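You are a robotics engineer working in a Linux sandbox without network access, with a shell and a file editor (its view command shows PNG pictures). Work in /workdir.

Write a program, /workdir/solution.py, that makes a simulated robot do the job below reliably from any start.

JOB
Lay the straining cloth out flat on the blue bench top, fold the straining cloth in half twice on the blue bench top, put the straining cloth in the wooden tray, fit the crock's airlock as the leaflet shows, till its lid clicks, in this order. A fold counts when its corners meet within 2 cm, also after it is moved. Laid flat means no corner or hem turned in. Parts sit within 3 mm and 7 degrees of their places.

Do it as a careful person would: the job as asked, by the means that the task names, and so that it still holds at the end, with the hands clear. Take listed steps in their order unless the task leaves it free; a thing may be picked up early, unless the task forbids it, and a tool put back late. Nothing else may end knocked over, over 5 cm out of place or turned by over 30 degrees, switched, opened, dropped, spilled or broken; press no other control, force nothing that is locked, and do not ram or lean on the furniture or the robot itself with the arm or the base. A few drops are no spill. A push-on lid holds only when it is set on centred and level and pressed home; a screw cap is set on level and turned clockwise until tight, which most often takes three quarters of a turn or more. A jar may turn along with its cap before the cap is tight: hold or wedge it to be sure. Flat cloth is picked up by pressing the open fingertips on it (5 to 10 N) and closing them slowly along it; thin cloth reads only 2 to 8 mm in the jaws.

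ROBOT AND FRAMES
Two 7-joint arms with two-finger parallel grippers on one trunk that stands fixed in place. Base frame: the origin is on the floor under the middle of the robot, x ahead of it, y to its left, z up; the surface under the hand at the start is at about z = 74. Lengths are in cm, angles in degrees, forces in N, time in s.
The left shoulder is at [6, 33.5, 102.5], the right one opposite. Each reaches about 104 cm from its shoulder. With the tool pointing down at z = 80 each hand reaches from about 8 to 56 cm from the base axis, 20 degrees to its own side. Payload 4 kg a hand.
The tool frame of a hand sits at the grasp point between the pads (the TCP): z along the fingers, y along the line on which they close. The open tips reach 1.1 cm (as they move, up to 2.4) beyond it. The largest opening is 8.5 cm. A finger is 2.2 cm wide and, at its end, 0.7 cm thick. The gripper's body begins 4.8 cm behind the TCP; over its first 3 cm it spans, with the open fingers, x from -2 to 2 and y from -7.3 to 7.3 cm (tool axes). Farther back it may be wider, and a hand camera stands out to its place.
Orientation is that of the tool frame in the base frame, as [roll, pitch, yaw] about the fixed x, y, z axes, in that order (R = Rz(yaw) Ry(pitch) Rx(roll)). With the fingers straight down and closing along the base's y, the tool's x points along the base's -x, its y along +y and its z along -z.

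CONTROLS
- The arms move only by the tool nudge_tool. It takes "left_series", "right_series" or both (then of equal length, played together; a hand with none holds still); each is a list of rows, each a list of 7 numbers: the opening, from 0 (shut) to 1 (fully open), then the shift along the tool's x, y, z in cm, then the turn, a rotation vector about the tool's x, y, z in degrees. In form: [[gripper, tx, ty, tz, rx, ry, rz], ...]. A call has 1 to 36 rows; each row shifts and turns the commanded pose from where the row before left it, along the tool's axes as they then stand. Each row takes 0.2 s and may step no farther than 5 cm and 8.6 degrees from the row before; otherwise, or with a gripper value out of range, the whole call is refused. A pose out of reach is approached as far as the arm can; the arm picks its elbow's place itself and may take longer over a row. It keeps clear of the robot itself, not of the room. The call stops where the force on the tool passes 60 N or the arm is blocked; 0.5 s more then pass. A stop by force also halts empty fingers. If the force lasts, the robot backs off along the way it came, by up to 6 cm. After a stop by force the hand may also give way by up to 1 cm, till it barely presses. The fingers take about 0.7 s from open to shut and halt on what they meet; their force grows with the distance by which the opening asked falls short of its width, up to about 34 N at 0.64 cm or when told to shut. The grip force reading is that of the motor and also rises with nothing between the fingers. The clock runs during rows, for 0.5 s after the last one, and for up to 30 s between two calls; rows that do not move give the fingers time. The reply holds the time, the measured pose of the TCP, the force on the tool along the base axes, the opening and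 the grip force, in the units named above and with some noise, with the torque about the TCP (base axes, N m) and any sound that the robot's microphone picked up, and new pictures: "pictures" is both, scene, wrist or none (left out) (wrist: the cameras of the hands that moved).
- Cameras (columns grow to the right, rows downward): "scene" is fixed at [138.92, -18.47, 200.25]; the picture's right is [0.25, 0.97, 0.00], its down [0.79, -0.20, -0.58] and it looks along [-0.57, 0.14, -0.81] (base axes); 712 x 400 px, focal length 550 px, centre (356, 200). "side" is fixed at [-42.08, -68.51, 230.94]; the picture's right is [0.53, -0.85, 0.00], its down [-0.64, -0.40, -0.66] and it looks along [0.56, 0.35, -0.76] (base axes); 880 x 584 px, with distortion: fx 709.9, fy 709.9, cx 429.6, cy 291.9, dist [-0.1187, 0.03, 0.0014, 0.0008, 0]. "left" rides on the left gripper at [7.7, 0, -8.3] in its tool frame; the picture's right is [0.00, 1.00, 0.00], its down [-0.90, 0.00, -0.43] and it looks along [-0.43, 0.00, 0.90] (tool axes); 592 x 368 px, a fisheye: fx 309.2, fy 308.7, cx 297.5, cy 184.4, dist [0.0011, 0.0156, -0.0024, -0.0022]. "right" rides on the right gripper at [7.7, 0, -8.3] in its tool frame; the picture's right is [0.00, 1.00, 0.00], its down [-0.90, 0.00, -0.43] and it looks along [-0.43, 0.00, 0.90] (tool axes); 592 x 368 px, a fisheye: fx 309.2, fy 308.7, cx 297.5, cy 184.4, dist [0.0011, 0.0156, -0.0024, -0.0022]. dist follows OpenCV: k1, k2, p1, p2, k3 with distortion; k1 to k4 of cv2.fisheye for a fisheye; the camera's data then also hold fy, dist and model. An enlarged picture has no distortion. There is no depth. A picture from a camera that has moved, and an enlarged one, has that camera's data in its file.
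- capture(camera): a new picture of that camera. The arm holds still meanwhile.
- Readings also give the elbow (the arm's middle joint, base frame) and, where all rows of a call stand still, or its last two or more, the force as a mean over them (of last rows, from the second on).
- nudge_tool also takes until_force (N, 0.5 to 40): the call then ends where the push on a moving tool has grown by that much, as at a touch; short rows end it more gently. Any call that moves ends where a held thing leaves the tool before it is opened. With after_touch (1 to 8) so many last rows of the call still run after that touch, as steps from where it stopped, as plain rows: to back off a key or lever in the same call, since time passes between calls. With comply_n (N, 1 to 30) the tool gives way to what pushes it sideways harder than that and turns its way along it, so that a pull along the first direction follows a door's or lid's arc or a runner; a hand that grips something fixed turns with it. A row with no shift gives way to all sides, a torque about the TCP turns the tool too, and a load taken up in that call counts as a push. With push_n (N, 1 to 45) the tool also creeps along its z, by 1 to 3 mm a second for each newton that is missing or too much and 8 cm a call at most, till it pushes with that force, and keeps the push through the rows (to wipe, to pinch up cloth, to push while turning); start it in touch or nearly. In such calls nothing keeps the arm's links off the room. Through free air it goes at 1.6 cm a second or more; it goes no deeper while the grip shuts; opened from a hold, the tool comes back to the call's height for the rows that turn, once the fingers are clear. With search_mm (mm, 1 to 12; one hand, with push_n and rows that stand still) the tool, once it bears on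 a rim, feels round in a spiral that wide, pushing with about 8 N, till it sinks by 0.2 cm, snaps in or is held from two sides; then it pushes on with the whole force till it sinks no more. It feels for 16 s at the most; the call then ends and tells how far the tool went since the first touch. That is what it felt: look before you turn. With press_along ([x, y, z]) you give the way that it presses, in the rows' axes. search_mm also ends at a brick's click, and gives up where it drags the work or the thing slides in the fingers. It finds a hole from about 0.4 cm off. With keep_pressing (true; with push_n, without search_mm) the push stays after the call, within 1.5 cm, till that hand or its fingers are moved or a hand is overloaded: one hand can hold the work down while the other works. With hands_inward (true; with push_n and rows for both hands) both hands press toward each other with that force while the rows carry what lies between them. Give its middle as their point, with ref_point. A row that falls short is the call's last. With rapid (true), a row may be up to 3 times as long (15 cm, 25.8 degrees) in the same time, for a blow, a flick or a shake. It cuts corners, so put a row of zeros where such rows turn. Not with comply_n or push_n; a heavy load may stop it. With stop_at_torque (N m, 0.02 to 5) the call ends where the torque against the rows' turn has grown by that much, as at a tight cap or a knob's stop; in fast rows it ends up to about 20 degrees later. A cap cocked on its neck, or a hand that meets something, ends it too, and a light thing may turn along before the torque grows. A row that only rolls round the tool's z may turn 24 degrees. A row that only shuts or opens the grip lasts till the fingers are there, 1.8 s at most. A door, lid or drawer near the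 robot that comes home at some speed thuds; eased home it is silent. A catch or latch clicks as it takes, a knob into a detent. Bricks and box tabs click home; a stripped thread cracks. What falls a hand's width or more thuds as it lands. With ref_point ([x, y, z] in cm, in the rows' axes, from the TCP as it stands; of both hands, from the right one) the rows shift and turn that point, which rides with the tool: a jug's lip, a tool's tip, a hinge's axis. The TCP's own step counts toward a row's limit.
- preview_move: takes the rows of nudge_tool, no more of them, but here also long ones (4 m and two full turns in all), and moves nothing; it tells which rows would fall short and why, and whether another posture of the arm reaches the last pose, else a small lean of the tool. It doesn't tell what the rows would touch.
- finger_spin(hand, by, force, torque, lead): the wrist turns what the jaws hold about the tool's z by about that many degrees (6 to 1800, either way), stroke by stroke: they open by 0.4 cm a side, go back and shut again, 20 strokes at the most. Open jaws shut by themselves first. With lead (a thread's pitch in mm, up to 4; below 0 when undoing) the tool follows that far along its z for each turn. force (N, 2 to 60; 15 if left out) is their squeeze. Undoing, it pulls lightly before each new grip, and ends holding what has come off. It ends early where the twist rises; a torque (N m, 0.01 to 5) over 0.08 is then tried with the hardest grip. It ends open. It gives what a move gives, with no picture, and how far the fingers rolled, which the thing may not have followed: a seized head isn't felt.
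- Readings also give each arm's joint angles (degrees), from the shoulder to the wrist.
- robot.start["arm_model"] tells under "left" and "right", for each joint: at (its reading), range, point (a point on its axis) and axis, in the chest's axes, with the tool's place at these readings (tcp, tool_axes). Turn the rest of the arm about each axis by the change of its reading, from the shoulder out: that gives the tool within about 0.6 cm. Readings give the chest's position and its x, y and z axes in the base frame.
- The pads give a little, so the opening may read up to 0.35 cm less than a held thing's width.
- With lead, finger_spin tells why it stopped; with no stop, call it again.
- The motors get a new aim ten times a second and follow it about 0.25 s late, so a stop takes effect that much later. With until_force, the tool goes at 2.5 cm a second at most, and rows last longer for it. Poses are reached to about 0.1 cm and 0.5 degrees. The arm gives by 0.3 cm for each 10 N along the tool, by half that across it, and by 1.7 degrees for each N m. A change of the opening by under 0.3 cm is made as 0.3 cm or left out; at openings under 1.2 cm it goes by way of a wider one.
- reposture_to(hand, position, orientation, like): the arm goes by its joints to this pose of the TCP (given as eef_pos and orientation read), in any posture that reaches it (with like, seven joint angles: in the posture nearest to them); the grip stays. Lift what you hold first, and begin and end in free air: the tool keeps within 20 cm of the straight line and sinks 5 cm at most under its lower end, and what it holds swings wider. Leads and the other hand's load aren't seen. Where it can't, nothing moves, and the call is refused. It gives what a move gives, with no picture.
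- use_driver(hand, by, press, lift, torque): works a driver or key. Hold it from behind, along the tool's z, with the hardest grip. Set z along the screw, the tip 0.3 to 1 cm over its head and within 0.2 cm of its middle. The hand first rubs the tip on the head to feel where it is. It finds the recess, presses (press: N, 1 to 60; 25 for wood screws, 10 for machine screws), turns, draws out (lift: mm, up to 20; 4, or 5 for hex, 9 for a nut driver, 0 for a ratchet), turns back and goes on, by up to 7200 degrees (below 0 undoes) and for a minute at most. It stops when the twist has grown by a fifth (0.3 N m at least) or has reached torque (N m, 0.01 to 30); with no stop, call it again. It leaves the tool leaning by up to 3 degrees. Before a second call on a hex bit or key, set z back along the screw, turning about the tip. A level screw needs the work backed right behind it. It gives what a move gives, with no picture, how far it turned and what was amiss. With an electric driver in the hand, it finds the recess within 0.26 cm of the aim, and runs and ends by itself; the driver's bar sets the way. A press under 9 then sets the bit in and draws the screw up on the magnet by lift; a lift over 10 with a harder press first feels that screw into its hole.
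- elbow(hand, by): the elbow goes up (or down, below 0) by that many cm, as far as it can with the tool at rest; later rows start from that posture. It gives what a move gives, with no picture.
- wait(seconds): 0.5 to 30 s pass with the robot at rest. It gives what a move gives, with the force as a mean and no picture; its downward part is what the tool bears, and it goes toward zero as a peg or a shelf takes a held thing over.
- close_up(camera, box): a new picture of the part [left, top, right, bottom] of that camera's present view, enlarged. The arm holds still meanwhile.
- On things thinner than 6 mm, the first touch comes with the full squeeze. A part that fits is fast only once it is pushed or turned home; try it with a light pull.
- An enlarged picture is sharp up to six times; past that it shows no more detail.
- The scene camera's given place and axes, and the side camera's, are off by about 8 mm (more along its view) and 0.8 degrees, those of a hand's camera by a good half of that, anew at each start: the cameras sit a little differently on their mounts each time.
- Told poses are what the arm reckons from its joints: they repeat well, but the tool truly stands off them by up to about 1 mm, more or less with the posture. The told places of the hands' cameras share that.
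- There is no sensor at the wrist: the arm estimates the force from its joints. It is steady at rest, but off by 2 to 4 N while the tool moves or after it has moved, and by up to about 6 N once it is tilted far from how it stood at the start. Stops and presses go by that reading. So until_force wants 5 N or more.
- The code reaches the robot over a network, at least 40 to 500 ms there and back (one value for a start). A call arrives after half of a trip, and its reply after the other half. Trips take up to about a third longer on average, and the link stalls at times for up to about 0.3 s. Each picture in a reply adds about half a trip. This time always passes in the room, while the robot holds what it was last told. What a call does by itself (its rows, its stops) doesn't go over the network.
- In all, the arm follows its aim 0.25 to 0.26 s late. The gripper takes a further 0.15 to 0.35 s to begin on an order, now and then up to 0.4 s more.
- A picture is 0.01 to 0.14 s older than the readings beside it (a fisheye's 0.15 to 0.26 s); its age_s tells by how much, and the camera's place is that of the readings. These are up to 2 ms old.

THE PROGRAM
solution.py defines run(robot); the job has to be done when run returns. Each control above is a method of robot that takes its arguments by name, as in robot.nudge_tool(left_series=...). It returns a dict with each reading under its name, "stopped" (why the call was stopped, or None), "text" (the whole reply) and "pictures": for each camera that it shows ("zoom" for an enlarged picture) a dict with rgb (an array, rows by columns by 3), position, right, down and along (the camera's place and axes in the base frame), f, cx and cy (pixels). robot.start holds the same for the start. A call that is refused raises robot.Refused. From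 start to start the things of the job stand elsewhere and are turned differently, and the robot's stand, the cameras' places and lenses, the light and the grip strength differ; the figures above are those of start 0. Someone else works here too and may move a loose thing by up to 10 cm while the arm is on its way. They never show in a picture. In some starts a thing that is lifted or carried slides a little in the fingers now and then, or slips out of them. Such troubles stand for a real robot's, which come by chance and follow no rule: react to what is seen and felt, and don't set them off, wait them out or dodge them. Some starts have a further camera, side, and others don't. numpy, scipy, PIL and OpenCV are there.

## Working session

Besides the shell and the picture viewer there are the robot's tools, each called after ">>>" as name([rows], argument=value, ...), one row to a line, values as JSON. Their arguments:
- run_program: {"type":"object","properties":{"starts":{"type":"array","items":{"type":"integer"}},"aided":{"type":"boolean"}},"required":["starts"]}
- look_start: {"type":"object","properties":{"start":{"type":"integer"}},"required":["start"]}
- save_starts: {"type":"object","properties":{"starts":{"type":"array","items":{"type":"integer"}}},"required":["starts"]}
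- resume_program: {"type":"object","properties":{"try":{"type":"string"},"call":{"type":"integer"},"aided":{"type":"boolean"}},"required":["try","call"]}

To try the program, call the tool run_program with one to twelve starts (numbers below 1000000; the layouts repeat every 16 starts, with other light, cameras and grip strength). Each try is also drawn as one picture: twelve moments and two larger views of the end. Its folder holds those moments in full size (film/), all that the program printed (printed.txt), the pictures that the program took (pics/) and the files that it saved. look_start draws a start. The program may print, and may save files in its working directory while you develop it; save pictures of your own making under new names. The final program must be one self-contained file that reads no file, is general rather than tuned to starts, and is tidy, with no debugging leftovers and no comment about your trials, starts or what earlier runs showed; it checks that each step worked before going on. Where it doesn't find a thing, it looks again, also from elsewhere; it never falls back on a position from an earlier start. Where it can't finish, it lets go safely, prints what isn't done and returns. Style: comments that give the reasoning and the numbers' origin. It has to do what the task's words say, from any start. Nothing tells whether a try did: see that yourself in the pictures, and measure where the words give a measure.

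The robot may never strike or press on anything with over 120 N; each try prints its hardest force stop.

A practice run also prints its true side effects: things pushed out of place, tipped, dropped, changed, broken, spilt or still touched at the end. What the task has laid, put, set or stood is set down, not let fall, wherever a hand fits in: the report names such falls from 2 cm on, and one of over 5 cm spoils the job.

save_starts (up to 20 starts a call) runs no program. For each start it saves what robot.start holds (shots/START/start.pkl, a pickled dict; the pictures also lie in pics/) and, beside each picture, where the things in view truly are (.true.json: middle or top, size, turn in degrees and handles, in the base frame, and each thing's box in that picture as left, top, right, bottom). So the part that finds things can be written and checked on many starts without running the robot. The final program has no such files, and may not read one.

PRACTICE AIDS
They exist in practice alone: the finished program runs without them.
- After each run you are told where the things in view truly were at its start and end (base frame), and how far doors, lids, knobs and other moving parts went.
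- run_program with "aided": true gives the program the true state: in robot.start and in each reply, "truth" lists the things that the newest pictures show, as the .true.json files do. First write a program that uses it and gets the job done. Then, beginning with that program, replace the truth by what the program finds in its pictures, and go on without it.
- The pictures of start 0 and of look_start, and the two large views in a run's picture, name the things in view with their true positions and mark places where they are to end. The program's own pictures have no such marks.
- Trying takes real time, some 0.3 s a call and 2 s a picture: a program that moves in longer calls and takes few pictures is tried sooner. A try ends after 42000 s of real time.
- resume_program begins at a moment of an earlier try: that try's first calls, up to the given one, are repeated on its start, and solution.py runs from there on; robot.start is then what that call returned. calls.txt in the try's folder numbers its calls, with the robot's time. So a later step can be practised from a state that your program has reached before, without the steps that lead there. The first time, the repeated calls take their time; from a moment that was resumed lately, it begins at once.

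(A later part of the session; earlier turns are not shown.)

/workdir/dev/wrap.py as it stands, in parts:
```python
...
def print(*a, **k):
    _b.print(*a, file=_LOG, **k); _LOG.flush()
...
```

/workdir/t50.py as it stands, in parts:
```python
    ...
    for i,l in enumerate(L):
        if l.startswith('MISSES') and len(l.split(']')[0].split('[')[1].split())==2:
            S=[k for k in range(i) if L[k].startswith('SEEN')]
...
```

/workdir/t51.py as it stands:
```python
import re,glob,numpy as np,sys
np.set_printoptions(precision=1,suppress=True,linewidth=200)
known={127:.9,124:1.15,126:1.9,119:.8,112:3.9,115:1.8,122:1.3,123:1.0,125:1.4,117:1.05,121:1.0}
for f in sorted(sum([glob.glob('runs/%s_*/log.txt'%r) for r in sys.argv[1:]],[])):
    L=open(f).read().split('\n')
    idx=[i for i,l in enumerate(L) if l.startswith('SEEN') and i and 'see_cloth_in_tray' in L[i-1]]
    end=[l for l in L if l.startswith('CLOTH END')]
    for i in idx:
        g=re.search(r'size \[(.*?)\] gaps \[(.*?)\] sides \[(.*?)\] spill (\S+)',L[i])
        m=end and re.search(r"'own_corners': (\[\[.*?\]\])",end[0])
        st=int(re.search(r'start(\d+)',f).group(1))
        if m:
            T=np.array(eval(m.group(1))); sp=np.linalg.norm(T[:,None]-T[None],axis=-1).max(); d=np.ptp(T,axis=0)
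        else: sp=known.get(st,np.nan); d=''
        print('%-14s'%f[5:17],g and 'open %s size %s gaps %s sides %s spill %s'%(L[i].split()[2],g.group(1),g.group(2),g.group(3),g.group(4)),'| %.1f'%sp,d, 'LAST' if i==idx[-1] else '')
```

```bash
cd /workdir; grep -H -E 'Laying the cloth flat|Trouble with|Fitting the airlock|missed a corner|Stopped|CRASH|FAILED' runs/032*/log.txt | cut -c10-230; python3 t50.py 032; sed -i 's/^known={/known={208:1.14,209:.9,210:1.67,212:2.45,214:.86,215:1.6,216:.8,217:1.0,218:1.35,221:1.45,222:1.25,223:1.25,/' t51.py; python3 t51.py 032; grep -H MISSES runs/032*/log.txt | cut -c10-
```

```text
start214/log.txt:Trouble with the cloth after 552 s: the cloth does not lie folded in the tray.
start215/log.txt:Fitting the airlock: the lid does not go in
start215/log.txt:Fitting the airlock: the lid does not go in
start215/log.txt:Fitting the airlock: the lid does not go in
start215/log.txt:Fitting the airlock: the lid does not go in
start215/log.txt:Fitting the airlock: the lid does not go in
start215/log.txt:Fitting the airlock: the lid does not go in
start215/log.txt:Stopped: the lid could not be fitted. Not done: fit the lid.
start218/log.txt:Trouble with the cloth after 293 s: the corners of the fold do not meet.
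start218/log.txt:Laying the cloth flat: a hand does not hold the cloth
start218/log.txt:Laying the cloth flat: a move was stopped: stopped in row 1 (left hand): the arm was blocked; the commanded pose is now the
start218/log.txt:Laying the cloth flat: the pinch took no cloth
start221/log.txt:The fingers missed a corner.
start221/log.txt:Trouble with the cloth after 451 s: the corners of the fold do not meet.
032_start208   open 0.25 size 17.2 19.5 gaps 0.2 0.2 0.2 0.2 sides -0.1 -0.1 -0.1 -0.2 spill 0.3 | 1.1  
032_start208   open 0.25 size 17.2 19.5 gaps 0.2 0.2 0.1 0.3 sides -0.1 -0.1 -0.2 -0.2 spill 0.2 | 1.1  LAST
032_start209   open 0.24 size 19.5 17.2 gaps 1.  0.1 0.6 0.1 sides -0.4 -0.5  0.4 -0.8 spill 0.4 | 0.9  
032_start209   open 0.24 size 19.5 17.2 gaps 1.  0.1 0.6 0.1 sides -0.4 -0.5  0.4 -0.8 spill 0.4 | 0.9  LAST
032_start210   open 0.24 size 19.5 17.2 gaps 0.2 0.1 0.7 0.4 sides -0.6  0.2  0.3 -1.9 spill 0.3 | 1.7  
032_start210   open 0.24 size 19.5 17.2 gaps 0.1 0.2 0.6 0.7 sides -0.7 -0.   0.2 -1.3 spill 0.3 | 1.7  LAST
032_start212   open 0.26 size 17.2 19.5 gaps 0.3 0.1 0.4 1.2 sides  0.4 -0.4 -0.3  0.9 spill 0.8 | 2.5  
032_start212   open 0.25 size 17.2 19.5 gaps 0.3 0.2 0.4 0.9 sides  0.4 -0.4 -0.3  0.5 spill 0.5 | 2.5  LAST
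032_start214   open 0.27 size 17.2 19.5 gaps 1.3 0.3 0.3 0.3 sides  1.9 -0.4  0.7  0.6 spill 1.8 | 0.9  
032_start214   open 0.27 size 17.2 19.5 gaps 1.3 0.2 0.3 0.2 sides  1.9 -0.4  0.7  0.6 spill 1.7 | 0.9  
032_start214   open 0.25 size 19.5 17.2 gaps 0.2 0.2 0.1 0.1 sides  0.   0.3 -0.2 -0.1 spill 0.6 | 0.9  
032_start214   open 0.25 size 19.5 17.2 gaps 0.2 0.2 0.1 0.  sides  0.   0.2 -0.1 -0.2 spill 0.6 | 0.9  LAST
032_start215   open 0.24 size 17.2 19.5 gaps 0.5 0.3 0.7 0.4 sides -1.  -0.3  0.5 -0.1 spill 0.4 | 1.6  
032_start215   open 0.24 size 17.2 19.5 gaps 0.5 0.4 0.7 0.4 sides -1.  -0.3  0.5 -0.1 spill 0.4 | 1.6  LAST
032_start216   open 0.25 size 19.5 17.2 gaps 0.2 0.2 0.2 0.2 sides  0.   0.1 -0.4 -0.2 spill 0.4 | 0.8  
032_start216   open 0.25 size 19.5 17.2 gaps 0.2 0.1 0.2 0.2 sides  0.1  0.1 -0.5 -0.1 spill 0.4 | 0.8  LAST
032_start217   open 0.25 size 17.2 19.5 gaps 0.1 0.2 0.1 0.  sides -0.1 -0.3 -0.3 -0.1 spill 0.2 | 1.0  
032_start217   open 0.25 size 17.2 19.5 gaps 0.2 0.2 0.1 0.1 sides -0.  -0.3 -0.3 -0.1 spill 0.3 | 1.0  LAST
032_start218   open 0.24 size 19.5 17.2 gaps 1.2 0.3 0.8 1.3 sides -0.2 -0.3  0.   0.4 spill 0.6 | 1.4  
032_start218   open 0.24 size 19.5 17.2 gaps 1.1 0.3 0.8 1.4 sides -0.2 -0.3  0.   0.4 spill 0.5 | 1.4  LAST
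032_start221   open 0.25 size 19.5 17.2 gaps 0.4 0.1 0.3 0.  sides -0.3  0.2 -0.2 -0.1 spill 0.5 | 1.4  
032_start221   open 0.25 size 19.5 17.2 gaps 0.4 0.1 0.2 0.1 sides -0.3  0.2 -0.2 -0.1 spill 0.4 | 1.4  LAST
032_start222   open 0.25 size 17.2 19.5 gaps 0.1 0.2 0.2 0.1 sides  0.  -0.2 -0.  -0.7 spill 0.3 | 1.2  
032_start222   open 0.25 size 17.2 19.5 gaps 0.1 0.1 0.1 0.2 sides -0.  -0.2 -0.  -0.7 spill 0.3 | 1.2  LAST
032_start223   open 0.24 size 17.2 19.5 gaps 1.4 0.1 0.5 0.3 sides -0.4 -1.   0.4 -0.1 spill 0.7 | 1.2  
032_start223   open 0.24 size 17.2 19.5 gaps 1.3 0.1 0.6 0.3 sides -0.5 -1.   0.6 -0.1 spill 0.5 | 1.2  LAST
start208/log.txt:MISSES [1.13 0.4  0.45 0.39] [0.44 0.55]
start208/log.txt:MISSES [0.26 1.32 1.51] [0.14]
start209/log.txt:MISSES [0.62 1.14 0.08 1.08] [0.36 0.67]
start209/log.txt:MISSES [-0.27  0.06  1.22] [0.32]
start210/log.txt:MISSES [0.45 0.81 0.58 1.62] [0.14 0.13]
start210/log.txt:MISSES [0.05 0.65 0.46] [0.86]
start212/log.txt:MISSES [1.53 0.99 0.28 0.39] [0.51 0.44]
start212/log.txt:MISSES [ 0.59 -1.98 -1.66] [0.78]
start214/log.txt:MISSES [1.42 0.51 0.69 0.79] [1.06 0.66]
start214/log.txt:MISSES [ 0.63  1.3  -0.9 ] [0.39]
start214/log.txt:MISSES [0.65 0.79 0.24 0.91] [0.26 0.63]
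start214/log.txt:MISSES [0.07 0.43 0.4 ] [0.22]
start215/log.txt:MISSES [1.9  0.57 1.05 1.  ] [0.8 0.4]
start215/log.txt:MISSES [-0.21  1.58  1.17] [0.62]
start216/log.txt:MISSES [0.32 0.69 0.15 1.19] [0.26 0.36]
start216/log.txt:MISSES [ 0.33  0.53 -0.12] [0.85]
start217/log.txt:MISSES [1.01 0.29 0.36 0.  ] [0.82 0.4 ]
start217/log.txt:MISSES [0.44 1.24 0.93] [0.94]
start218/log.txt:MISSES [0.5  0.79 0.51 1.48] [0.75 0.17]
start218/log.txt:MISSES [0.07 3.07 1.29] [1.51]
start218/log.txt:MISSES [0.67 0.54 0.14 1.06] [0.85 0.48]
start218/log.txt:MISSES [-0.38  0.63  1.12] [0.39]
start221/log.txt:MISSES [0.7  0.55 0.47 0.37] [0.57 0.27]
start221/log.txt:MISSES [ 0.26  2.75 -0.79] [0.24]
start221/log.txt:MISSES [0.51 1.41 0.17 0.5 ] [0.49 0.18]
start221/log.txt:MISSES [-0.15  0.82  0.67] [0.21]
start222/log.txt:MISSES [1.   0.72 0.83 0.86] [0.24 0.72]
start222/log.txt:MISSES [-0.39  1.05  1.12] [0.39]
start223/log.txt:MISSES [1.4  0.61 0.63 0.85] [0.44 0.68]
start223/log.txt:MISSES [-0.13  1.23  0.69] [0.14]
```

```bash
cd /workdir; n=$(grep -n 'CLOTH END' runs/032_start215/log.txt | cut -d: -f1); tail -n +$n runs/032_start215/log.txt | grep -v -E 'close_up|capture' | sed -E 's/ J\[[^]]*\]//; s/the force on the tool changed by as much as was asked.*/touch/' | cut -c1-190 | sed -n 20,150p
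```

```text
  #247 t529.7 insert<fit | l p[70.2, 38.8, 89.1] F[1, 1, 2] g5.60/33
sunk ring 2.33 [ 0.03 -0.1   0.08]
  #248 t532.4 seat_home<fit | l p[69.9, 38.8, 93.1] F[-1, 0, 0] g6.91/0
  #249 t533.8 seat_home<fit | l p[65.2, 38.8, 93.9] F[0, 0, 1] g7.60/0
ROUND guess [70.37 38.74 87.9 ] got [70.4  38.82 87.9 ] axis [0. 0. 1.] 0.78 ('free', array([70.39, 38.82, 87.91]), 0.78) []
  #251 t536.1 come_over<reach_standing<reach | l p[54.6, 57.4, 101.3] F[1, 1, 0] g5.20/0
  #252 t537.4 come_over<reach_standing<reach | l p[54.6, 57.4, 86.8] F[-1, 0, 1] g5.20/0
ROUND guess [54.71 57.36 76.8 ] got [54.73 57.54 76.8 ] axis [0. 0. 1.] 0.84 None []
  #254 t538.8 grip<pick<fit | l p[54.7, 57.7, 80.1] F[-1, 1, 0] g5.20/0
  #255 t540.4 grip<pick<fit | l p[54.7, 57.7, 77.9] F[0, 0, 1] g5.20/0
  #256 t542.3 grip<pick<fit | l p[54.7, 57.7, 77.9] F[0, 0, 1] g3.31/18
LIFT bung 12.6 [3.4 0.  3. ]
  #257 t545.5 lift<fit | l p[65.4, 38.9, 96.9] F[1, 1, 1] g3.31/18
  #258 t546.5 sight<insert<fit | l p[65.4, 38.8, 95.5] F[-1, -1, 1] g3.31/18
ROUND guess [65.46 38.82 94.41] got [65.51 38.79 94.41] axis [-0.  0.  1.] 0.82 ('free', array([65.51, 38.79, 94.4 ]), 0.82) []
ROUND guess [70.37 38.74 89.2 ] got [70.37 38.77 89.2 ] axis [0. 0. 1.] 0.78 None []
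  #261 t548.5 insert<fit | l p[70.4, 38.9, 93.7] F[-2, 0, 2] g3.31/18
  #262 t551.1 insert<fit | l p[70.4, 38.8, 92.3] F[-1, -2, 1] g3.31/18 | stopped in row 10 (left hand): touch
sunk bung 0.75 [-0.06 -0.06  0.1 ]
  #263 t553.7 push<seat_home<fit | l p[70.5, 38.8, 91.6] F[-9, -2, 30] g3.37/19
  #264 t554.5 push<seat_home<fit | l p[70.5, 38.8, 91.6] F[4, -2, 14] g3.31/18
  #265 t556.9 seat_home<fit | l p[69.8, 38.8, 94.5] F[1, 0, 0] g4.91/0
  #266 t558.0 seat_home<fit | l p[64.9, 38.7, 94.5] F[0, 0, 0] g5.63/0
  #267 t558.9 seat_home<fit | l p[64.9, 38.8, 94.5] F[0, 0, 0] g5.63/0
  #268 t559.8 seat_home<fit | l p[65.3, 38.9, 95.6] F[0, 2, 1] g5.63/0
ROUND guess [70.37 38.77 90.4 ] got [70.35 38.83 90.4 ] axis [0. 0. 1.] 0.83 ('free', array([70.36, 38.84, 90.7 ]), 0.88) []
  #270 t562.2 come_over<reach_standing<reach | l p[55.4, 25.6, 101.4] F[0, 1, 0] g5.04/0
  #271 t563.6 come_over<reach_standing<reach | l p[55.5, 25.6, 88.8] F[-1, 2, 2] g5.04/0
ROUND guess [55.62 25.49 80.4 ] got [56.36 24.29 80.4 ] axis [0. 0. 1.] 0.39 None []
  #273 t566.3 find_lying<reach<pick | l p[50.2, 25.5, 93.2] F[1, 0, 1] g8.51/0
  #275 t569.9 come_over<reach<pick | l p[55.7, 24.3, 101.3] F[0, -3, 0] g5.04/0
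  #276 t571.4 come_over<reach<pick | l p[55.7, 24.1, 86.1] F[2, -3, 1] g5.04/0
  #277 t572.4 grip<pick<fit | l p[55.8, 24.1, 81.2] F[0, -2, 1] g5.04/0
  #278 t574.6 grip<pick<fit | l p[55.7, 24.1, 77.1] F[1, -3, 2] g5.04/0
  #279 t576.6 grip<pick<fit | l p[55.8, 24.1, 77.1] F[1, -3, 2] g3.31/29
LIFT cup 13.1 [2.9 0.  7. ]
  #280 t582.6 lift<fit | l p[63.4, 26.7, 99.7] F[1, -2, 3] g3.31/28
  #281 t585.3 lift_elbow<lift<fit | l p[63.5, 26.7, 99.7] F[2, -3, 2] g3.31/29 | left hand out of reach, approached as far as the arm can: row 1
  #282 t586.3 sight<insert<fit | l p[63.4, 26.7, 98.2] F[1, -1, 3] g3.31/29
ROUND guess [64.16 27.95 99.38] got [64.25 27.89 99.38] axis [0.01 0.01 1.  ] 0.82 ('free', array([64.27, 27.93, 99.3 ]), 0.84) []
ROUND guess [70.37 38.77 90.4 ] got [70.77 38.89 90.4 ] axis [0. 0. 1.] 0.75 None []
  #285 t589.1 insert<fit | l p[70.0, 37.8, 96.4] F[1, -1, 3] g3.31/29
  #286 t591.9 insert<fit | l p[69.9, 37.6, 94.2] F[0, -3, 1] g3.31/29 | stopped in row 11 (left hand): touch
sunk cup 1.42 [-0.01 -0.03 -0.08]
  #287 t594.5 push<seat_home<fit | l p[70.0, 37.8, 93.7] F[-5, -3, 26] g3.31/29
  #288 t595.3 push<seat_home<fit | l p[70.0, 37.8, 93.6] F[2, 1, 23] g3.31/29
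  #289 t597.7 seat_home<fit | l p[68.8, 35.6, 94.7] F[1, -2, 2] g4.72/0
  #290 t599.5 seat_home<fit | l p[63.5, 26.3, 96.5] F[1, -2, 4] g5.44/0
  #291 t600.2 seat_home<fit | l p[63.5, 26.4, 96.5] F[1, -2, 4] g5.44/0
  #292 t601.0 seat_home<fit | l p[63.7, 26.9, 98.1] F[1, -2, 3] g5.44/0
ROUND guess [70.77 38.89 94.6 ] got [71.16 39.69 94.19] axis [0. 0. 1.] 0.59 ('free', array([71.16, 39.69, 94.19]), 0.59) []
  #294 t604.3 come_over<reach_standing<reach | l p[56.6, 21.7, 101.4] F[0, 1, 1] g3.53/0
  #295 t605.6 come_over<reach_standing<reach | l p[56.7, 21.7, 88.3] F[0, 1, 1] g3.53/0
ROUND guess [56.84 21.77 78.  ] got [56.97 21.57 78.  ] axis [0. 0. 1.] 0.77 None []
  #297 t607.1 grip<pick<fit | l p[56.8, 21.5, 81.5] F[0, -1, 0] g3.53/0
  #298 t608.7 grip<pick<fit | l p[56.9, 21.6, 79.3] F[-1, 0, 1] g3.53/0
  #299 t610.7 grip<pick<fit | l p[56.9, 21.6, 79.3] F[0, 0, 1] g1.96/33
LIFT float 14.9 [1.1 0.  3. ]
  #300 t614.3 lift<fit | l p[65.7, 38.9, 104.5] F[-1, 0, 2] g1.96/33
  #301 t615.3 sight<insert<fit | l p[65.7, 38.9, 103.0] F[-1, -1, 3] g1.96/34
ROUND guess [ 65.81  38.88 101.7 ] got [ 65.9   38.86 101.7 ] axis [-0.  0.  1.] 0.80 ('free', array([ 65.81,  38.86, 101.5 ]), 0.83) []
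ROUND guess [70.77 38.89 94.6 ] got [70.63 39.19 94.6 ] axis [0. 0. 1.] 0.73 None []
  #304 t617.2 insert<fit | l p[70.5, 39.2, 101.2] F[-1, 0, 1] g1.96/33
  #305 t621.0 insert<fit | l p[70.4, 39.2, 97.6] F[-1, 1, 0] g1.96/33
sunk float 2.9 [-0.11 -0.02  0.01]
  #306 t623.0 seat_home<fit | l p[70.1, 39.2, 101.6] F[0, 0, 1] g3.24/0
  #307 t624.4 seat_home<fit | l p[65.5, 39.2, 102.9] F[0, 0, 0] g3.92/0
ROUND guess [70.63 39.19 95.6 ] got [70.56 39.14 95.6 ] axis [0. 0. 1.] 0.90 ('free', array([70.57, 39.14, 95.9 ]), 0.91) []
  #309 t626.0 come_over<reach_standing<reach | l p[67.0, 55.1, 101.3] F[1, -1, -1] g5.83/0
  #310 t627.6 come_over<reach_standing<reach | l p[66.9, 55.0, 85.7] F[-1, -1, -1] g5.83/0
ROUND guess [66.93 55.   76.2 ] got [67.11 55.2  76.2 ] axis [0. 0. 1.] 0.80 None []
  #312 t628.9 grip<pick<fit | l p[67.2, 55.1, 79.5] F[-2, 0, 0] g5.83/0
  #313 t630.7 grip<pick<fit | l p[67.2, 55.3, 76.7] F[1, 0, 1] g5.83/0
  #314 t632.7 grip<pick<fit | l p[67.2, 55.3, 76.7] F[1, 0, 1] g4.19/33
LIFT lid 25.0 [0. 0. 3.]
  #315 t635.8 lift<fit | l p[65.8, 39.3, 101.3] F[2, 0, 2] g4.19/33
  #316 t636.8 sight<insert<fit | l p[65.8, 39.2, 99.8] F[-2, 1, 1] g4.19/33
ROUND guess [65.78 39.22 99.22] got [65.89 39.2  99.22] axis [-0. -0.  1.] 0.81 ('free', array([65.86, 39.2 , 99.15]), 0.83) []
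ROUND guess [70.63 39.19 94.6 ] got [70.66 39.19 94.6 ] axis [0. 0. 1.] 0.69 None []
  #319 t638.8 insert<fit | l p[70.8, 39.2, 98.0] F[0, -1, 2] g4.19/33
  #320 t640.9 insert<fit | l p[70.6, 39.2, 97.3] F[0, -1, 1] g4.19/33 | stopped in row 7 (left hand): touch
sunk lid 0.07 [-0.17 -0.03  0.05]
  #321 t641.9 insert<fit | l p[70.6, 39.2, 99.8] F[-1, 0, -2] g4.19/33
  #322 t643.0 sight<insert<fit | l p[65.5, 39.2, 99.8] F[0, -1, 2] g4.19/32
ROUND guess [65.57 39.23 99.25] got [65.56 39.2  99.25] axis [-0.  0.  1.] 0.82 ('free', array([65.54, 39.19, 99.2 ]), 0.83) []
ROUND guess [70.66 39.19 94.6 ] got [70.63 39.14 94.6 ] axis [0. 0. 1.] 0.71 None []
  #325 t645.0 insert<fit | l p[70.5, 39.2, 98.0] F[-1, 1, 1] g4.19/33
  #326 t647.1 insert<fit | l p[70.7, 39.2, 97.3] F[1, 1, 3] g4.19/32 | stopped in row 7 (left hand): touch
sunk lid 0.05 [ 0.08 -0.01  0.03]
  #327 t648.1 insert<fit | l p[70.6, 39.2, 99.8] F[-2, 0, 1] g4.19/33
  #328 t649.3 sight<insert<fit | l p[65.5, 39.3, 99.8] F[1, 1, 2] g4.19/33
ROUND guess [65.57 39.21 99.24] got [65.54 39.21 99.24] axis [-0.  0.  1.] 0.82 ('free', array([65.51, 39.21, 99.18]), 0.83) []
ROUND guess [70.63 39.14 94.6 ] got [70.62 39.14 94.6 ] axis [0. 0. 1.] 0.71 None []
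  #331 t651.2 insert<fit | l p[70.6, 39.2, 98.0] F[0, 0, 1] g4.19/32
  #332 t653.0 insert<fit | l p[70.7, 39.1, 97.6] F[1, 0, -1] g4.19/33 | stopped in row 6 (left hand): touch
sunk lid -0.26 [ 0.18 -0.05  0.02]
  #333 t654.0 insert<fit | l p[70.7, 39.1, 99.9] F[0, 1, 0] g4.19/33
  #334 t655.2 sight<insert<fit | l p[65.6, 39.3, 99.8] F[0, 0, -1] g4.19/32
ROUND guess [65.64 39.21 99.29] got [65.66 39.24 99.29] axis [-0.  0.  1.] 0.81 ('free', array([65.63, 39.24, 99.22]), 0.82) []
ROUND guess [70.62 39.14 94.6 ] got [70.62 39.16 94.6 ] axis [0. 0. 1.] 0.73 None []
  #337 t657.1 insert<fit | l p[70.6, 39.2, 98.1] F[-1, 0, 0] g4.19/33
  #338 t658.9 insert<fit | l p[70.5, 39.2, 97.5] F[-1, 1, 0] g4.19/33 | stopped in row 6 (left hand): touch
sunk lid -0.12 [-0.19 -0.05 -0.07]
  #339 t660.0 insert<fit | l p[70.4, 39.2, 99.9] F[0, 0, 2] g4.19/32
  #340 t661.2 sight<insert<fit | l p[65.5, 39.2, 99.9] F[-1, 1, 1] g4.19/32
ROUND guess [65.54 39.19 99.33] got [65.54 39.15 99.33] axis [-0. -0.  1.] 0.81 ('free', array([65.5 , 39.15, 99.25]), 0.84) []
ROUND guess [70.62 39.16 94.6 ] got [70.58 39.13 94.6 ] axis [0. 0. 1.] 0.73 None []
  #343 t663.1 insert<fit | l p[70.6, 39.2, 98.0] F[0, 0, 1] g4.19/33
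  #344 t665.3 insert<fit | l p[70.6, 39.2, 97.3] F[0, 1, 2] g4.19/32 | stopped in row 7 (left hand): touch
sunk lid 0.05 [-0.01  0.16  0.  ]
  #345 t666.2 insert<fit | l p[70.5, 39.3, 99.8] F[-1, -1, 1] g4.19/32
  #346 t667.4 sight<insert<fit | l p[65.4, 39.3, 99.8] F[1, 0, 0] g4.19/32
ROUND guess [65.48 39.24 99.29] got [65.45 39.26 99.29] axis [-0. -0.  1.] 0.81 ('free', array([65.41, 39.26, 99.21]), 0.83) []
ROUND guess [70.58 39.13 94.6 ] got [70.56 39.17 94.6 ] axis [0. 0. 1.] 0.73 None []
  #349 t669.4 insert<fit | l p[70.5, 39.3, 98.0] F[1, 0, 0] g4.19/32
  #350 t671.2 insert<fit | l p[70.6, 39.1, 97.4] F[0, -1, 0] g4.19/33 | stopped in row 7 (left hand): touch
sunk lid -0.04 [ 0.06 -0.2   0.01]
  #351 t672.2 insert<fit | l p[70.5, 39.0, 99.9] F[0, 0, 1] g4.19/33
Fitting the airlock: the lid does not go in
  #352 t677.2 put_back<fit | l p[67.1, 55.2, 79.0] F[0, 0, 0] g4.19/32
  #353 t678.5 put_back<fit | l p[67.0, 55.2, 76.9] F[-1, 0, 0] g4.19/32
  #354 t681.5 put_back<fit | l p[67.0, 55.2, 81.8] F[0, 0, 1] g5.80/0
  #355 t684.6 see_things<fit | l p[56.8, 23.9, 111.3] F[-1, 1, 0] g8.48/0
  #357 t687.3 see_things<fit | l p[62.8, 45.8, 111.4] F[-3, 0, 0] g8.48/0
crock 0.49 lid 0.88 block 0.79   #359 t689.0 come_over<reach_standing<reach | l p[66.6, 54.8, 101.4] F[-1, 1, -2] g5.80/0
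  #360 t690.6 come_over<reach_standing<reach | l p[66.6, 54.8, 85.9] F[-1, 1, -1] g5.80/0
ROUND guess [66.85 54.83 76.2 ] got [66.98 55.03 76.2 ] axis [0. 0. 1.] 0.77 None []
UNDER lid 0.38494965
  #362 t692.0 grip<pick<fit | l p[66.8, 55.0, 79.7] F[0, 1, 0] g5.80/0
  #363 t693.7 grip<pick<fit | l p[66.8, 55.0, 76.9] F[0, 0, 2] g5.80/0
  #364 t695.7 grip<pick<fit | l p[66.8, 55.0, 76.9] F[0, 0, 2] g4.16/32
```

```bash
cd /workdir; cat > t53.py <<'E'
import re,glob,numpy as np,sys
for f in sorted(sum([glob.glob('runs/%s_*/log.txt'%r) for r in sys.argv[1:]],[])):
    L=open(f).read().split('\n'); out=[]; name=None
    for i,l in enumerate(L):
        if l.startswith('sunk'): name=l.split()[1]; out.append('| %s s%s'%(name[:4],l.split()[2]))
        if 'push<seat_home' in l and re.search(r'F\[\S+ \S+ (\d+)\]',l) and int(re.search(r'F\[\S+ \S+ (\d+)\]',l).group(1))>24 and name=='bung': out.append('p%s/%s'%(re.search(r'p\[\S+ \S+ (\S+)\]',l).group(1),re.search(r'F\[\S+ \S+ (\d+)\]',l).group(1)))
        if l.startswith('ROUND') and 'seat_home' in L[i-1]:
            g=np.array(re.search(r'guess \[(.*?)\]',l).group(1).split(),float); m=re.search(r"'free', array\(\[(.*?)\]\), (\S+?)\)",l); fr=np.array(m.group(1).split(','),float)
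            out.append('%+.2f(%.1f,%s)'%(fr[2]-g[2],np.hypot(*(fr-g)[:2]),m.group(2)[1:]))
    print(f[5:17].replace('_start',' '),' '.join(out)[:260])
E
python3 t53.py 022 029 031 032; cat src/e_circle.py
```

```text
022 1/l | ring s2.4 -0.08(0.1,.81) | bung s1.47 p91.6/29 -0.07(0.0,.87) | cup s2.21 -0.05(0.0,.85) | floa s2.94 +0.05(0.0,.91) | lid s0.48 +0.00(0.1,.8)
022 12/ | ring s2.35 -0.01(0.1,.75) | bung s1.42 p91.6/30 -0.03(0.0,.88) | cup s2.22 -0.02(0.1,.86) | floa s2.89 +0.04(0.1,.93) | lid s0.48 +0.01(0.1,.79)
022 14/ | ring s2.41 +0.04(0.1,.78) | bung s0.64 p91.7/29 +0.60(0.1,.89) p93.0/38 +0.05(0.1,.88) | cup s2.18 +0.03(0.1,.85) | floa s3.07 +0.09(0.0,.91) | lid s0.51 +0.02(0.0,.78)
022 15/ | ring s2.35 -0.19(0.1,.78) | bung s0.89 p91.5/32 -0.04(0.1,.88) | cup s2.06 -0.20(0.1,.86) | floa s3.0 -0.10(0.1,.91) | lid s0.47 -0.22(0.0,.79)
022 2/l | ring s2.38 +0.02(0.0,.76) | bung s1.4 p91.6/30 +0.00(0.0,.87) | cup s2.02 +0.19(0.1,.74) | floa s3.03 +0.06(0.1,.93) | lid s0.49 -0.03(0.1,.79)
022 4/l | ring s2.38 +0.03(0.1,.8) | bung s0.79 p91.6/30 +0.05(0.1,.88) | cup s1.31 +0.14(0.1,.87) | floa s2.88 +0.15(0.1,.93) | lid s0.08 | lid s0.47 +0.07(0.1,.76)
022 5/l | ring s2.39 -0.02(0.1,.79) | bung s1.54 p91.6/30 +0.00(0.0,.89) | cup s2.19 -0.02(0.1,.86) | floa s2.99 +0.02(0.0,.91) | lid s0.53 -0.59(0.1,.79)
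022 51/ | ring s2.37 -0.15(0.1,.76) | bung s1.49 p91.6/30 -0.09(0.1,.85) | cup s2.21 -0.15(0.1,.85) | floa s3.0 +0.08(0.0,.91) | lid s0.47 -0.25(0.1,.74)
022 6/l | ring s0.15 | ring s2.16 +0.19(0.0,.73) | bung s1.57 p91.6/29 +0.21(0.0,.87) | cup s2.16 +0.17(0.1,.85) | floa s2.94 +0.31(0.1,.91) | lid s0.46 +0.07(0.1,.79)
022 7/l | ring s2.29 +0.00(0.1,.76) | bung s0.75 p91.6/30 +0.45(0.1,.87) p92.9/39 -0.02(0.1,.88) | cup s0.03 | cup s0.03 | cup s0.04 | cup s0.04 | cup s2.21 -0.04(0.1,.69) | floa s3.02 +0.11(0.0,.9) | lid s0.47 -0.03(0.1,.77)
022 8/l | ring s2.38 +0.14(0.1,.78) | bung s0.75 p91.7/31 +0.37(0.1,.88) p93.0/39 +0.01(0.1,.88) | cup s2.18 +0.13(0.1,.86) | floa s3.02 +0.07(0.1,.92) | lid s0.49 -0.03(0.1,.78)
022 9/l | ring s2.36 -0.06(0.1,.79) | bung s0.96 p91.6/29 +0.06(0.1,.88) | cup s2.04 -0.06(0.0,.84) | floa s2.96 +0.07(0.0,.93) | lid s0.49 -0.07(0.0,.79)
029 48/ | ring s2.36 -0.11(0.0,.78) | bung s0.73 p91.6/30 +0.65(0.1,.87) p92.9/40 -0.09(0.1,.87) | cup s2.19 -0.19(0.1,.87) | floa s3.06 +0.00(0.0,.92) | lid s0.49 -0.04(0.1,.75)
029 53/ | ring s2.39 +0.00(0.0,.77) | bung s1.53 p91.7/30 -0.01(0.1,.89) | cup s2.2 +0.06(0.0,.86) | floa s2.95 +0.10(0.1,.9) | lid s0.47 -0.10(0.0,.78)
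029 57/ | ring s2.36 -0.13(0.0,.8) | bung s0.82 p91.6/30 -0.08(0.1,.88) | cup s-0.09 | cup s2.1 -0.13(0.0,.84) | floa s2.87 +0.06(0.0,.93) | lid s0.52 -0.13(0.0,.77)
029 58/ | ring s2.37 -0.08(0.1,.8) | bung s1.6 p91.6/30 -0.10(0.1,.87) | cup s2.21 -0.09(0.0,.86) | floa s2.96 +0.12(0.2,.91) | lid s0.49 -0.10(0.1,.8)
029 59/ | ring s2.38 +0.03(0.1,.8) | bung s0.74 p91.7/30 +0.16(0.1,.87) | cup s2.04 +0.04(0.0,.82) | floa s2.88 +0.02(0.1,.92) | lid s0.48 -0.02(0.1,.78)
029 60/ | ring s2.34 +0.11(0.1,.8) | bung s1.52 p91.7/29 +0.04(0.1,.89) | cup s2.22 +0.08(0.1,.86) | floa s2.91 +0.11(0.1,.92)
029 61/ | ring s2.32 -0.16(0.1,.78) | bung s0.72 p91.6/31 +0.39(0.1,.88) p92.9/39 -0.22(0.1,.88) | cup s2.21 -0.13(0.0,.87)
029 62/ | ring s2.4 -0.08(0.1,.76) | bung s0.8 p91.6/31 -0.02(0.1,.87) | cup s2.13 -0.08(0.0,.86) | floa s3.06 +0.03(0.1,.91)
029 63/ | ring s2.32 -0.09(0.1,.76) | bung s0.83 p91.7/31 +0.01(0.1,.86) | cup s2.08 -0.05(0.1,.84) | floa s2.98 +0.11(0.1,.91) | lid s0.19
029 66/ | ring s2.36 +0.00(0.1,.75) | bung s0.71 p91.7/29 +0.28(0.1,.86) | cup s-0.04 | cup s2.1 +0.08(0.1,.72) | floa s3.01 +0.12(0.1,.91) | lid s0.48 -0.09(0.0,.76)
029 67/ | ring s2.4 -0.01(0.1,.81) | bung s1.52 p91.6/30 -0.05(0.0,.89) | cup s2.19 -0.05(0.1,.87) | floa s2.96 +0.10(0.1,.91) | lid s0.48 -0.09(0.1,.8)
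029 71/ | ring s2.35 +0.06(0.1,.79) | bung s0.62 p91.7/30 +0.63(0.1,.89) p93.0/39 -0.01(0.1,.89) | cup s-0.14 | cup s0.02 | cup s0.06 | cup s0.04 | cup s2.21 -0.02(0.1,.65) | floa s3.02 +0.10(0.1,.92) | lid s0.5 -0.02(0.0,.8)
031 112 | ring s2.37 +0.00(0.1,.77) | bung s0.79 p91.6/30 +0.34(0.1,.88) p92.9/39 -0.06(0.1,.88) | cup s2.23 -0.03(0.0,.86) | floa s2.95 +0.02(0.0,.91) | lid s0.49 -0.05(0.0,.76)
031 114 | ring s2.36 +0.09(0.1,.81) | bung s1.38 p91.6/30 +0.29(0.1,.87)
031 115 | ring s2.4 -0.05(0.1,.77) | bung s1.45 p91.6/30 +0.07(0.0,.86) | cup s2.22 +0.00(0.1,.68) | floa s3.01 +0.09(0.0,.89) | lid s0.49 -0.09(0.1,.79)
031 117 | ring s2.39 -0.07(0.0,.79) | bung s1.5 p91.6/30 +0.00(0.0,.88) | cup s2.2 +0.04(0.1,.88) | floa s2.99 -0.11(0.1,.91) | lid s0.5 -0.10(0.2,.8)
031 119 | ring s2.38 -0.06(0.0,.78) | bung s1.01 p91.6/29 -0.15(0.1,.88) | cup s2.17 +0.16(0.1,.66) | floa s3.07 +0.09(0.1,.9) | lid s0.48 -0.18(0.0,.79)
031 121 | ring s2.39 -0.09(0.0,.8) | bung s0.71 p91.6/30 +0.24(0.1,.87) | cup s1.84 +0.00(0.0,.84) | floa s2.85 +0.13(0.0,.93) | lid s0.45 -0.08(0.0,.77)
031 122 | ring s2.28 +0.06(0.0,.8) | bung s1.46 p91.6/30 -0.06(0.0,.89) | cup s2.17 +0.03(0.1,.87) | floa s2.96 +0.05(0.1,.91) | lid s0.5 -0.12(0.0,.77)
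031 123 | ring s2.26 +0.06(0.1,.79) | bung s0.74 p91.7/30 +0.44(0.1,.88) p93.0/38 +0.07(0.1,.89) | cup s2.19 +0.01(0.0,.85) | floa s2.88 +0.21(0.1,.92) | lid s0.45 +0.00(0.1,.77)
031 124 | ring s2.36 -0.05(0.0,.79) | bung s1.5 p91.7/30 -0.13(0.1,.88) | cup s2.2 -0.12(0.1,.87) | floa s2.91 +0.03(0.1,.92) | lid s0.49 -0.30(0.1,.76)
031 125 | ring s2.31 +0.03(0.1,.78) | bung s1.6 p91.6/29 +0.01(0.0,.87) | cup s2.21 +0.04(0.1,.86) | floa s3.02 +0.06(0.0,.9) | lid s0.48 -0.01(0.0,.79)
031 126 | ring s2.28 +0.01(0.1,.78) | bung s0.87 p91.6/30 +0.12(0.1,.87) | cup s2.13 +0.02(0.0,.85) | floa s2.92 +0.13(0.1,.91) | lid s0.48 +0.02(0.1,.77)
031 127 | ring s2.34 -0.05(0.0,.77) | bung s0.92 p91.6/30 -0.08(0.1,.87) | cup s2.21 -0.05(0.1,.88) | floa s3.02 +0.05(0.1,.91) | lid s0.48 -0.12(0.1,.76)
032 208 | ring s2.3 -0.04(0.1,.79) | bung s0.83 p91.6/30 +0.21(0.1,.88) | cup s1.95 -0.03(0.1,.87) | floa s2.96 +0.05(0.0,.92) | lid s0.48 -0.03(0.0,.79)
032 209 | ring s2.31 -0.04(0.0,.8) | bung s0.65 p91.7/30 -0.03(0.1,.87) | cup s2.2 -0.13(0.0,.85) | floa s3.05 +0.03(0.0,.91) | lid s0.47 -0.09(0.0,.78)
032 210 | ring s2.36 +0.11(0.1,.8) | bung s0.72 p91.8/30 +0.32(0.1,.89) | cup s-0.32 | cup s-0.06 | cup s-0.36 | cup s1.84 -0.11(0.1,.74) | floa s2.94 +0.13(0.1,.92) | lid s0.48 -0.01(0.0,.78)
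032 212 | ring s0.74 | ring s2.04 +0.10(0.0,.78) | bung s0.72 p91.8/30 +0.46(0.1,.87) p93.0/38 +0.04(0.1,.88) | cup s0.05 | cup s2.19 +0.16(0.1,.88) | floa s2.94 +0.18(0.0,.92) | lid s0.47 +0.05(0.1,.77)
032 214 | ring s2.32 +0.04(0.1,.69) | bung s0.84 p91.6/31 +0.10(0.1,.88) | cup s2.09 +0.02(0.1,.86) | floa s2.92 +0.04(0.0,.92) | lid s0.47 -0.05(0.1,.76)
032 215 | ring s2.33 +0.01(0.1,.78) | bung s0.75 p91.6/30 +0.30(0.1,.88) | cup s1.42 -0.41(0.9,.59) | floa s2.9 +0.30(0.1,.91) | lid s0.07 | lid s0.05 | lid s-0.26 | lid s-0.12 | lid s0.05 | lid s-0.04 | lid s0.09 | lid s0.09 | lid s0.08 | lid s0.1 | lid s-0.32 | lid 
032 216 | ring s2.42 -0.10(0.1,.76) | bung s0.75 p91.6/30 +0.08(0.1,.87) | cup s2.06 +0.02(0.2,.87) | floa s2.93 +0.10(0.2,.92) | lid s0.42 -0.07(0.1,.73)
032 217 | ring s2.36 +0.04(0.1,.8) | bung s0.76 p91.7/30 -0.04(0.1,.88) | cup s2.14 +0.16(0.1,.83) | floa s2.95 +0.18(0.0,.92) | lid s0.46 -0.13(0.1,.77)
032 218 | ring s2.39 +0.11(0.1,.77) | bung s1.52 p91.6/29 +0.11(0.1,.87) | cup s2.2 +0.06(0.0,.88) | floa s2.93 +0.20(0.1,.91) | lid s0.47 +0.09(0.1,.78)
032 221 | ring s2.3 +0.06(0.0,.77) | bung s0.7 p91.6/30 +0.14(0.1,.86) | cup s1.96 -0.03(0.1,.87) | floa s3.04 +0.09(0.1,.91) | lid s0.5 +0.10(0.1,.75)
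032 222 | ring s2.37 +0.02(0.1,.8) | bung s0.93 p91.7/30 +0.03(0.1,.88) | cup s2.12 +0.06(0.0,.88) | floa s2.91 +0.08(0.1,.92) | lid s0.48 -0.32(0.0,.77)
032 223 | ring s2.37 +0.07(0.1,.78) | bung s0.7 p91.7/30 +0.12(0.1,.88) | cup s2.06 +0.05(0.2,.86) | floa s3.03 +0.16(0.1,.91) | lid s0.03 | lid s0.44 +0.01(0.1,.81)
Circle = namedtuple('Circle', 'centre axis support')


def find_round(picture, guess, edges, reach, rise=0.0, tilt=0.0, axis=UP, squeezed=np.zeros(3)):
    """The top of a round thing within reach of guess, rise of its height and tilt degrees of the axis.

    edges are its circles, as radius and depth under the top; of a lower one, only the arc that faces the camera
    shows. Their size in the picture gives their distance, so the height need not be known. Of rubber that is
    squeezed out of round, only what lies within 0.8 cm of its middle in that direction is used.
    """
    light = cv2.GaussianBlur(np.log(picture.rgb.astype(np.float32) + 20), (0, 0), picture.data['f'] / 900)
    ray = np.asarray(guess) - picture.position
    sides = np.array([unit(np.cross(axis, LEFT)), unit(np.cross(axis, np.cross(axis, LEFT)))])
    spokes, radii, depths = (np.array(column) for column in zip(*[
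        (spoke, radius, depth) for radius, depth in edges for spoke in (heading(a) @ sides for a in range(0, 360, 6))
        if (depth < 0.5 or -ray @ spoke > radius + 0.5) and abs(spoke @ squeezed) * radius < 0.8]))

    def support(states, width):
        """A state is a shift in x and y, a rise along the line of sight and two slopes."""
        centres = guess + np.c_[states[:, :2], np.zeros(len(states))] + states[:, 2:3] * ray / ray[2]
        slopes = states[:, 3:] @ sides
        middles = centres[:, None] - depths[:, None] * (axis + slopes)[:, None]
        sloped = spokes - (slopes @ spokes.T)[..., None] * axis
        inner, outer = (cv2.remap(light, picture.project(middles + sloped * (radii[:, None] + offset)).astype('f'),
                                  None, cv2.INTER_LINEAR, borderMode=cv2.BORDER_REPLICATE)
                        for offset in (-width, width))
        step = np.linalg.norm(outer - inner, axis=2)
        return centres, (step / (step + 0.15)).mean(1)

    shifts, levels, slope = grid(reach, 0.07), int(rise / 0.3), math.radians(tilt)
    states = np.array([(*shift, 0.3 * level, 0, 0) for level in range(-levels, levels + 1) for shift in shifts])
    state = states[np.concatenate([support(some, 0.06)[1] for some in np.array_split(states, 20)]).argmax()]
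    if tilt:
        states = state + np.pad(grid(slope, 0.015), ((0, 0), (3, 0)))
        state = states[support(states, 0.06)[1].argmax()]
    limits = np.array([reach + 0.1, reach + 0.1, rise, slope, slope])
    steps = np.array(np.meshgrid(*[[0, -1, 1] if limit else [0] for limit in limits])).reshape(5, -1).T
    for size in 0.8 ** np.arange(14):
        states = np.clip(state + steps * size * (0.04, 0.04, 0.15, 0.02, 0.02), -limits, limits)
        centres, scores = support(states, 0.035)
        state = states[scores.argmax()]
    return Circle(centres[scores.argmax()], unit(axis + state[3:] @ sides), scores.max())
```

```bash
cd /workdir; ls runs/032_start215 | grep -v -E '^(rec|c[0-9])'; ls runs/032_start215/pics | sed -n 60,100p | tr '\n' ' '; cat mont.py; cat cm.py; sed -i "s/for f in sorted(sum/for f in sorted(sum/" t50.py; grep -h MISSES runs/032_start212/log.txt
```

```text
calls.txt
film
film.png
log.txt
pics
printed.txt
solution.py
218_right.png 226_right.json 226_right.png 248_right.json 248_right.png 249_zoom.json 249_zoom.png 256_right.json 256_right.png 257_zoom.json 257_zoom.png 260_right.json 260_right.png 267_right.json 267_right.png 271_left.json 271_left.png 273_left.json 273_left.png 277_zoom.json 277_zoom.png 285_zoom.json 285_zoom.png 286_zoom.json 286_zoom.png 291_zoom.json 291_zoom.png 294_zoom.json 294_zoom.png 301_zoom.json 301_zoom.png 302_zoom.json 302_zoom.png 311_zoom.json 311_zoom.png 314_zoom.json 314_zoom.png 316_zoom.json 316_zoom.png 326_zoom.json 326_zoom.png import sys, cv2, numpy as np
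def mont(files, cols, out, scale=1.0, labels=None):
    ims=[cv2.imread(f) if isinstance(f,str) else f for f in files]
    ims=[cv2.resize(i,None,fx=scale,fy=scale,interpolation=cv2.INTER_AREA if scale<1 else cv2.INTER_CUBIC) for i in ims]
    h=max(i.shape[0] for i in ims); w=max(i.shape[1] for i in ims)
    rows=(len(ims)+cols-1)//cols
    M=np.zeros((rows*h,cols*w,3),np.uint8)
    for k,i in enumerate(ims):
        i=i.copy()
        lab=labels[k] if labels else (files[k].split('/')[-1] if isinstance(files[k],str) else str(k))
        cv2.putText(i,str(lab),(4,16),0,0.5,(0,255,255),1)
        M[k//cols*h:k//cols*h+i.shape[0],k%cols*w:k%cols*w+i.shape[1]]=i
    cv2.imwrite(out,M)
if __name__=='__main__':
    mont(sys.argv[4:],int(sys.argv[2]),sys.argv[1],float(sys.argv[3]))
import sys,glob,cv2,numpy as np
# cm.py run starts... : one row of cloth looks per start
run=sys.argv[1]; rows=[]; W=int(sys.argv[2]); n=1200//W
for s in sys.argv[3:]:
    fs=sorted(glob.glob('runs/%s_start%s/c*.jpg'%(run,s))); ims=[]
    for f in fs:
        im=cv2.resize(cv2.imread(f),(W,W),interpolation=cv2.INTER_AREA); cv2.putText(im,'%s:%s'%(s,f[-7:-4]),(2,12),0,0.45,(0,0,255),1); ims.append(im)
    while len(ims)%n: ims.append(np.zeros((W,W,3),np.uint8))
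    rows+=[np.hstack(ims[k:k+n]) for k in range(0,len(ims),n)]
cv2.imwrite('v/cm.png',np.vstack(rows))
MISSES [1.53 0.99 0.28 0.39] [0.51 0.44]
MISSES [ 0.59 -1.98 -1.66] [0.78]
```

```bash
cd /workdir; sed -i "s/.split())==2:/.split()) in (2,3):/" t50.py; python3 t50.py 032; cat t49.py; python3 cm.py 032 170 212 214 218 221; python3 -c "
import cv2; print(cv2.imread('/workdir/v/cm.png').shape)"
```

```text
032_start208  D39 len[0.6 0.8] over[2.2 2.7] | after R+0.2 L+0.2 | pull 2.2 | top-far L-0.0 R-0.2 | lower L 0.4
032_start209  D34 len[-0.9  0.5] over[1.1 2.8] | after R-0.5 L+0.1 | pull 2.4 | top-far L+0.3 R-0.5 | lower L -0.2
032_start210  D34 len[0.3 0.2] over[2.  2.5] | after R-0.2 L-0.3 | pull 1.9 | top-far L-0.8 R+0.0 | lower L 0.6
032_start212  D39 len[0.4 0.9] over[2.  2.7] | after R-1.5 L-1.3 | pull 2.0 | top-far L-0.2 R-0.3 | lower L -1.1
032_start214  D39 len[0.1 1. ] over[1.5 3. ] | after R+0.2 L-1.0 | pull 2.6 | top-far L+0.1 R+1.3 | lower L -1.0
032_start214  D34 len[-1.8  0.5] over[-0.   3.2] | after R-0.3 L-0.3 | pull 2.5 | top-far L-0.1 R-0.2 | lower L -0.2
032_start215  D39 len[1. 1.] over[2.4 2.9] | after R+0.3 L+0.1 | pull 1.7 | top-far L+0.4 R+1.1 | lower L -0.3
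032_start216  D34 len[-0.4 -0.1] over[1.7 2.4] | after R-0.2 L-0.6 | pull 1.7 | top-far L-0.6 R-0.7 | lower L 0.0
032_start217  D39 len[0.1 0.8] over[2.3 2.8] | after R+0.1 L-0.0 | pull 1.2 | top-far L-0.9 R-1.5 | lower L 0.8
032_start218  D34 len[0.4 0.4] over[2.3 2.7] | after R+1.0 L+0.1 | pull 2.4 | top-far L+1.4 R+2.8 | lower L -1.3
032_start218  D34 len[0.  0.5] over[2.1 2.7] | after R-0.2 L+0.0 | pull 2.4 | top-far L+0.4 R-0.4 | lower L -0.4
032_start221  D39 len[0.3 0.9] over[2.5 2.9] | after R+0.9 L-0.9 | pull 2.0 | top-far L+0.2 R+1.2 | lower L -1.1
032_start221  D34 len[-0.6  0.4] over[1.8 3.3] | after R-0.1 L-0.2 | pull 1.7 | top-far L-0.1 R-0.6 | lower L -0.2
032_start222  D39 len[0.4 0.7] over[1.6 2.8] | after R+0.0 L+0.1 | pull 3.0 | top-far L+0.2 R+1.1 | lower L -0.2
032_start223  D39 len[0.6 0.9] over[2.  2.9] | after R+0.1 L-0.2 | pull 2.0 | top-far L+0.2 R+0.6 | lower L -0.3
# t49.py RUN cols W start:n:cx:cy:half ... plan crops or raw crops
from dv import *
run,cols,W=sys.argv[1],int(sys.argv[2]),int(sys.argv[3]); ims=[];labs=[]
for a in sys.argv[4:]:
    s,n,*o=a.split(':'); s,n=int(s),int(n); r=rec(run,s,n); k,d=next(iter(r['pictures'].items())); im=np.ascontiguousarray(d['rgb'][...,::-1])
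    if o:
        cx,cy,h=map(float,o); H,Wd=im.shape[:2]; m=max(H,Wd); x0,y0=int(max(0,cx*Wd-h*m)),int(max(0,cy*H-h*m)); im=im[y0:y0+int(2*h*m),x0:x0+int(2*h*m)]
    f=W/max(im.shape[:2]); ims.append(cv2.resize(im,None,fx=f,fy=f,interpolation=cv2.INTER_AREA if f<1 else cv2.INTER_CUBIC)); labs.append('%d:%d %s'%(s,n,r['where'][:28]))
mont(ims,cols,'v/a.png',1.0,labs)
(3230, 1190, 3)
```

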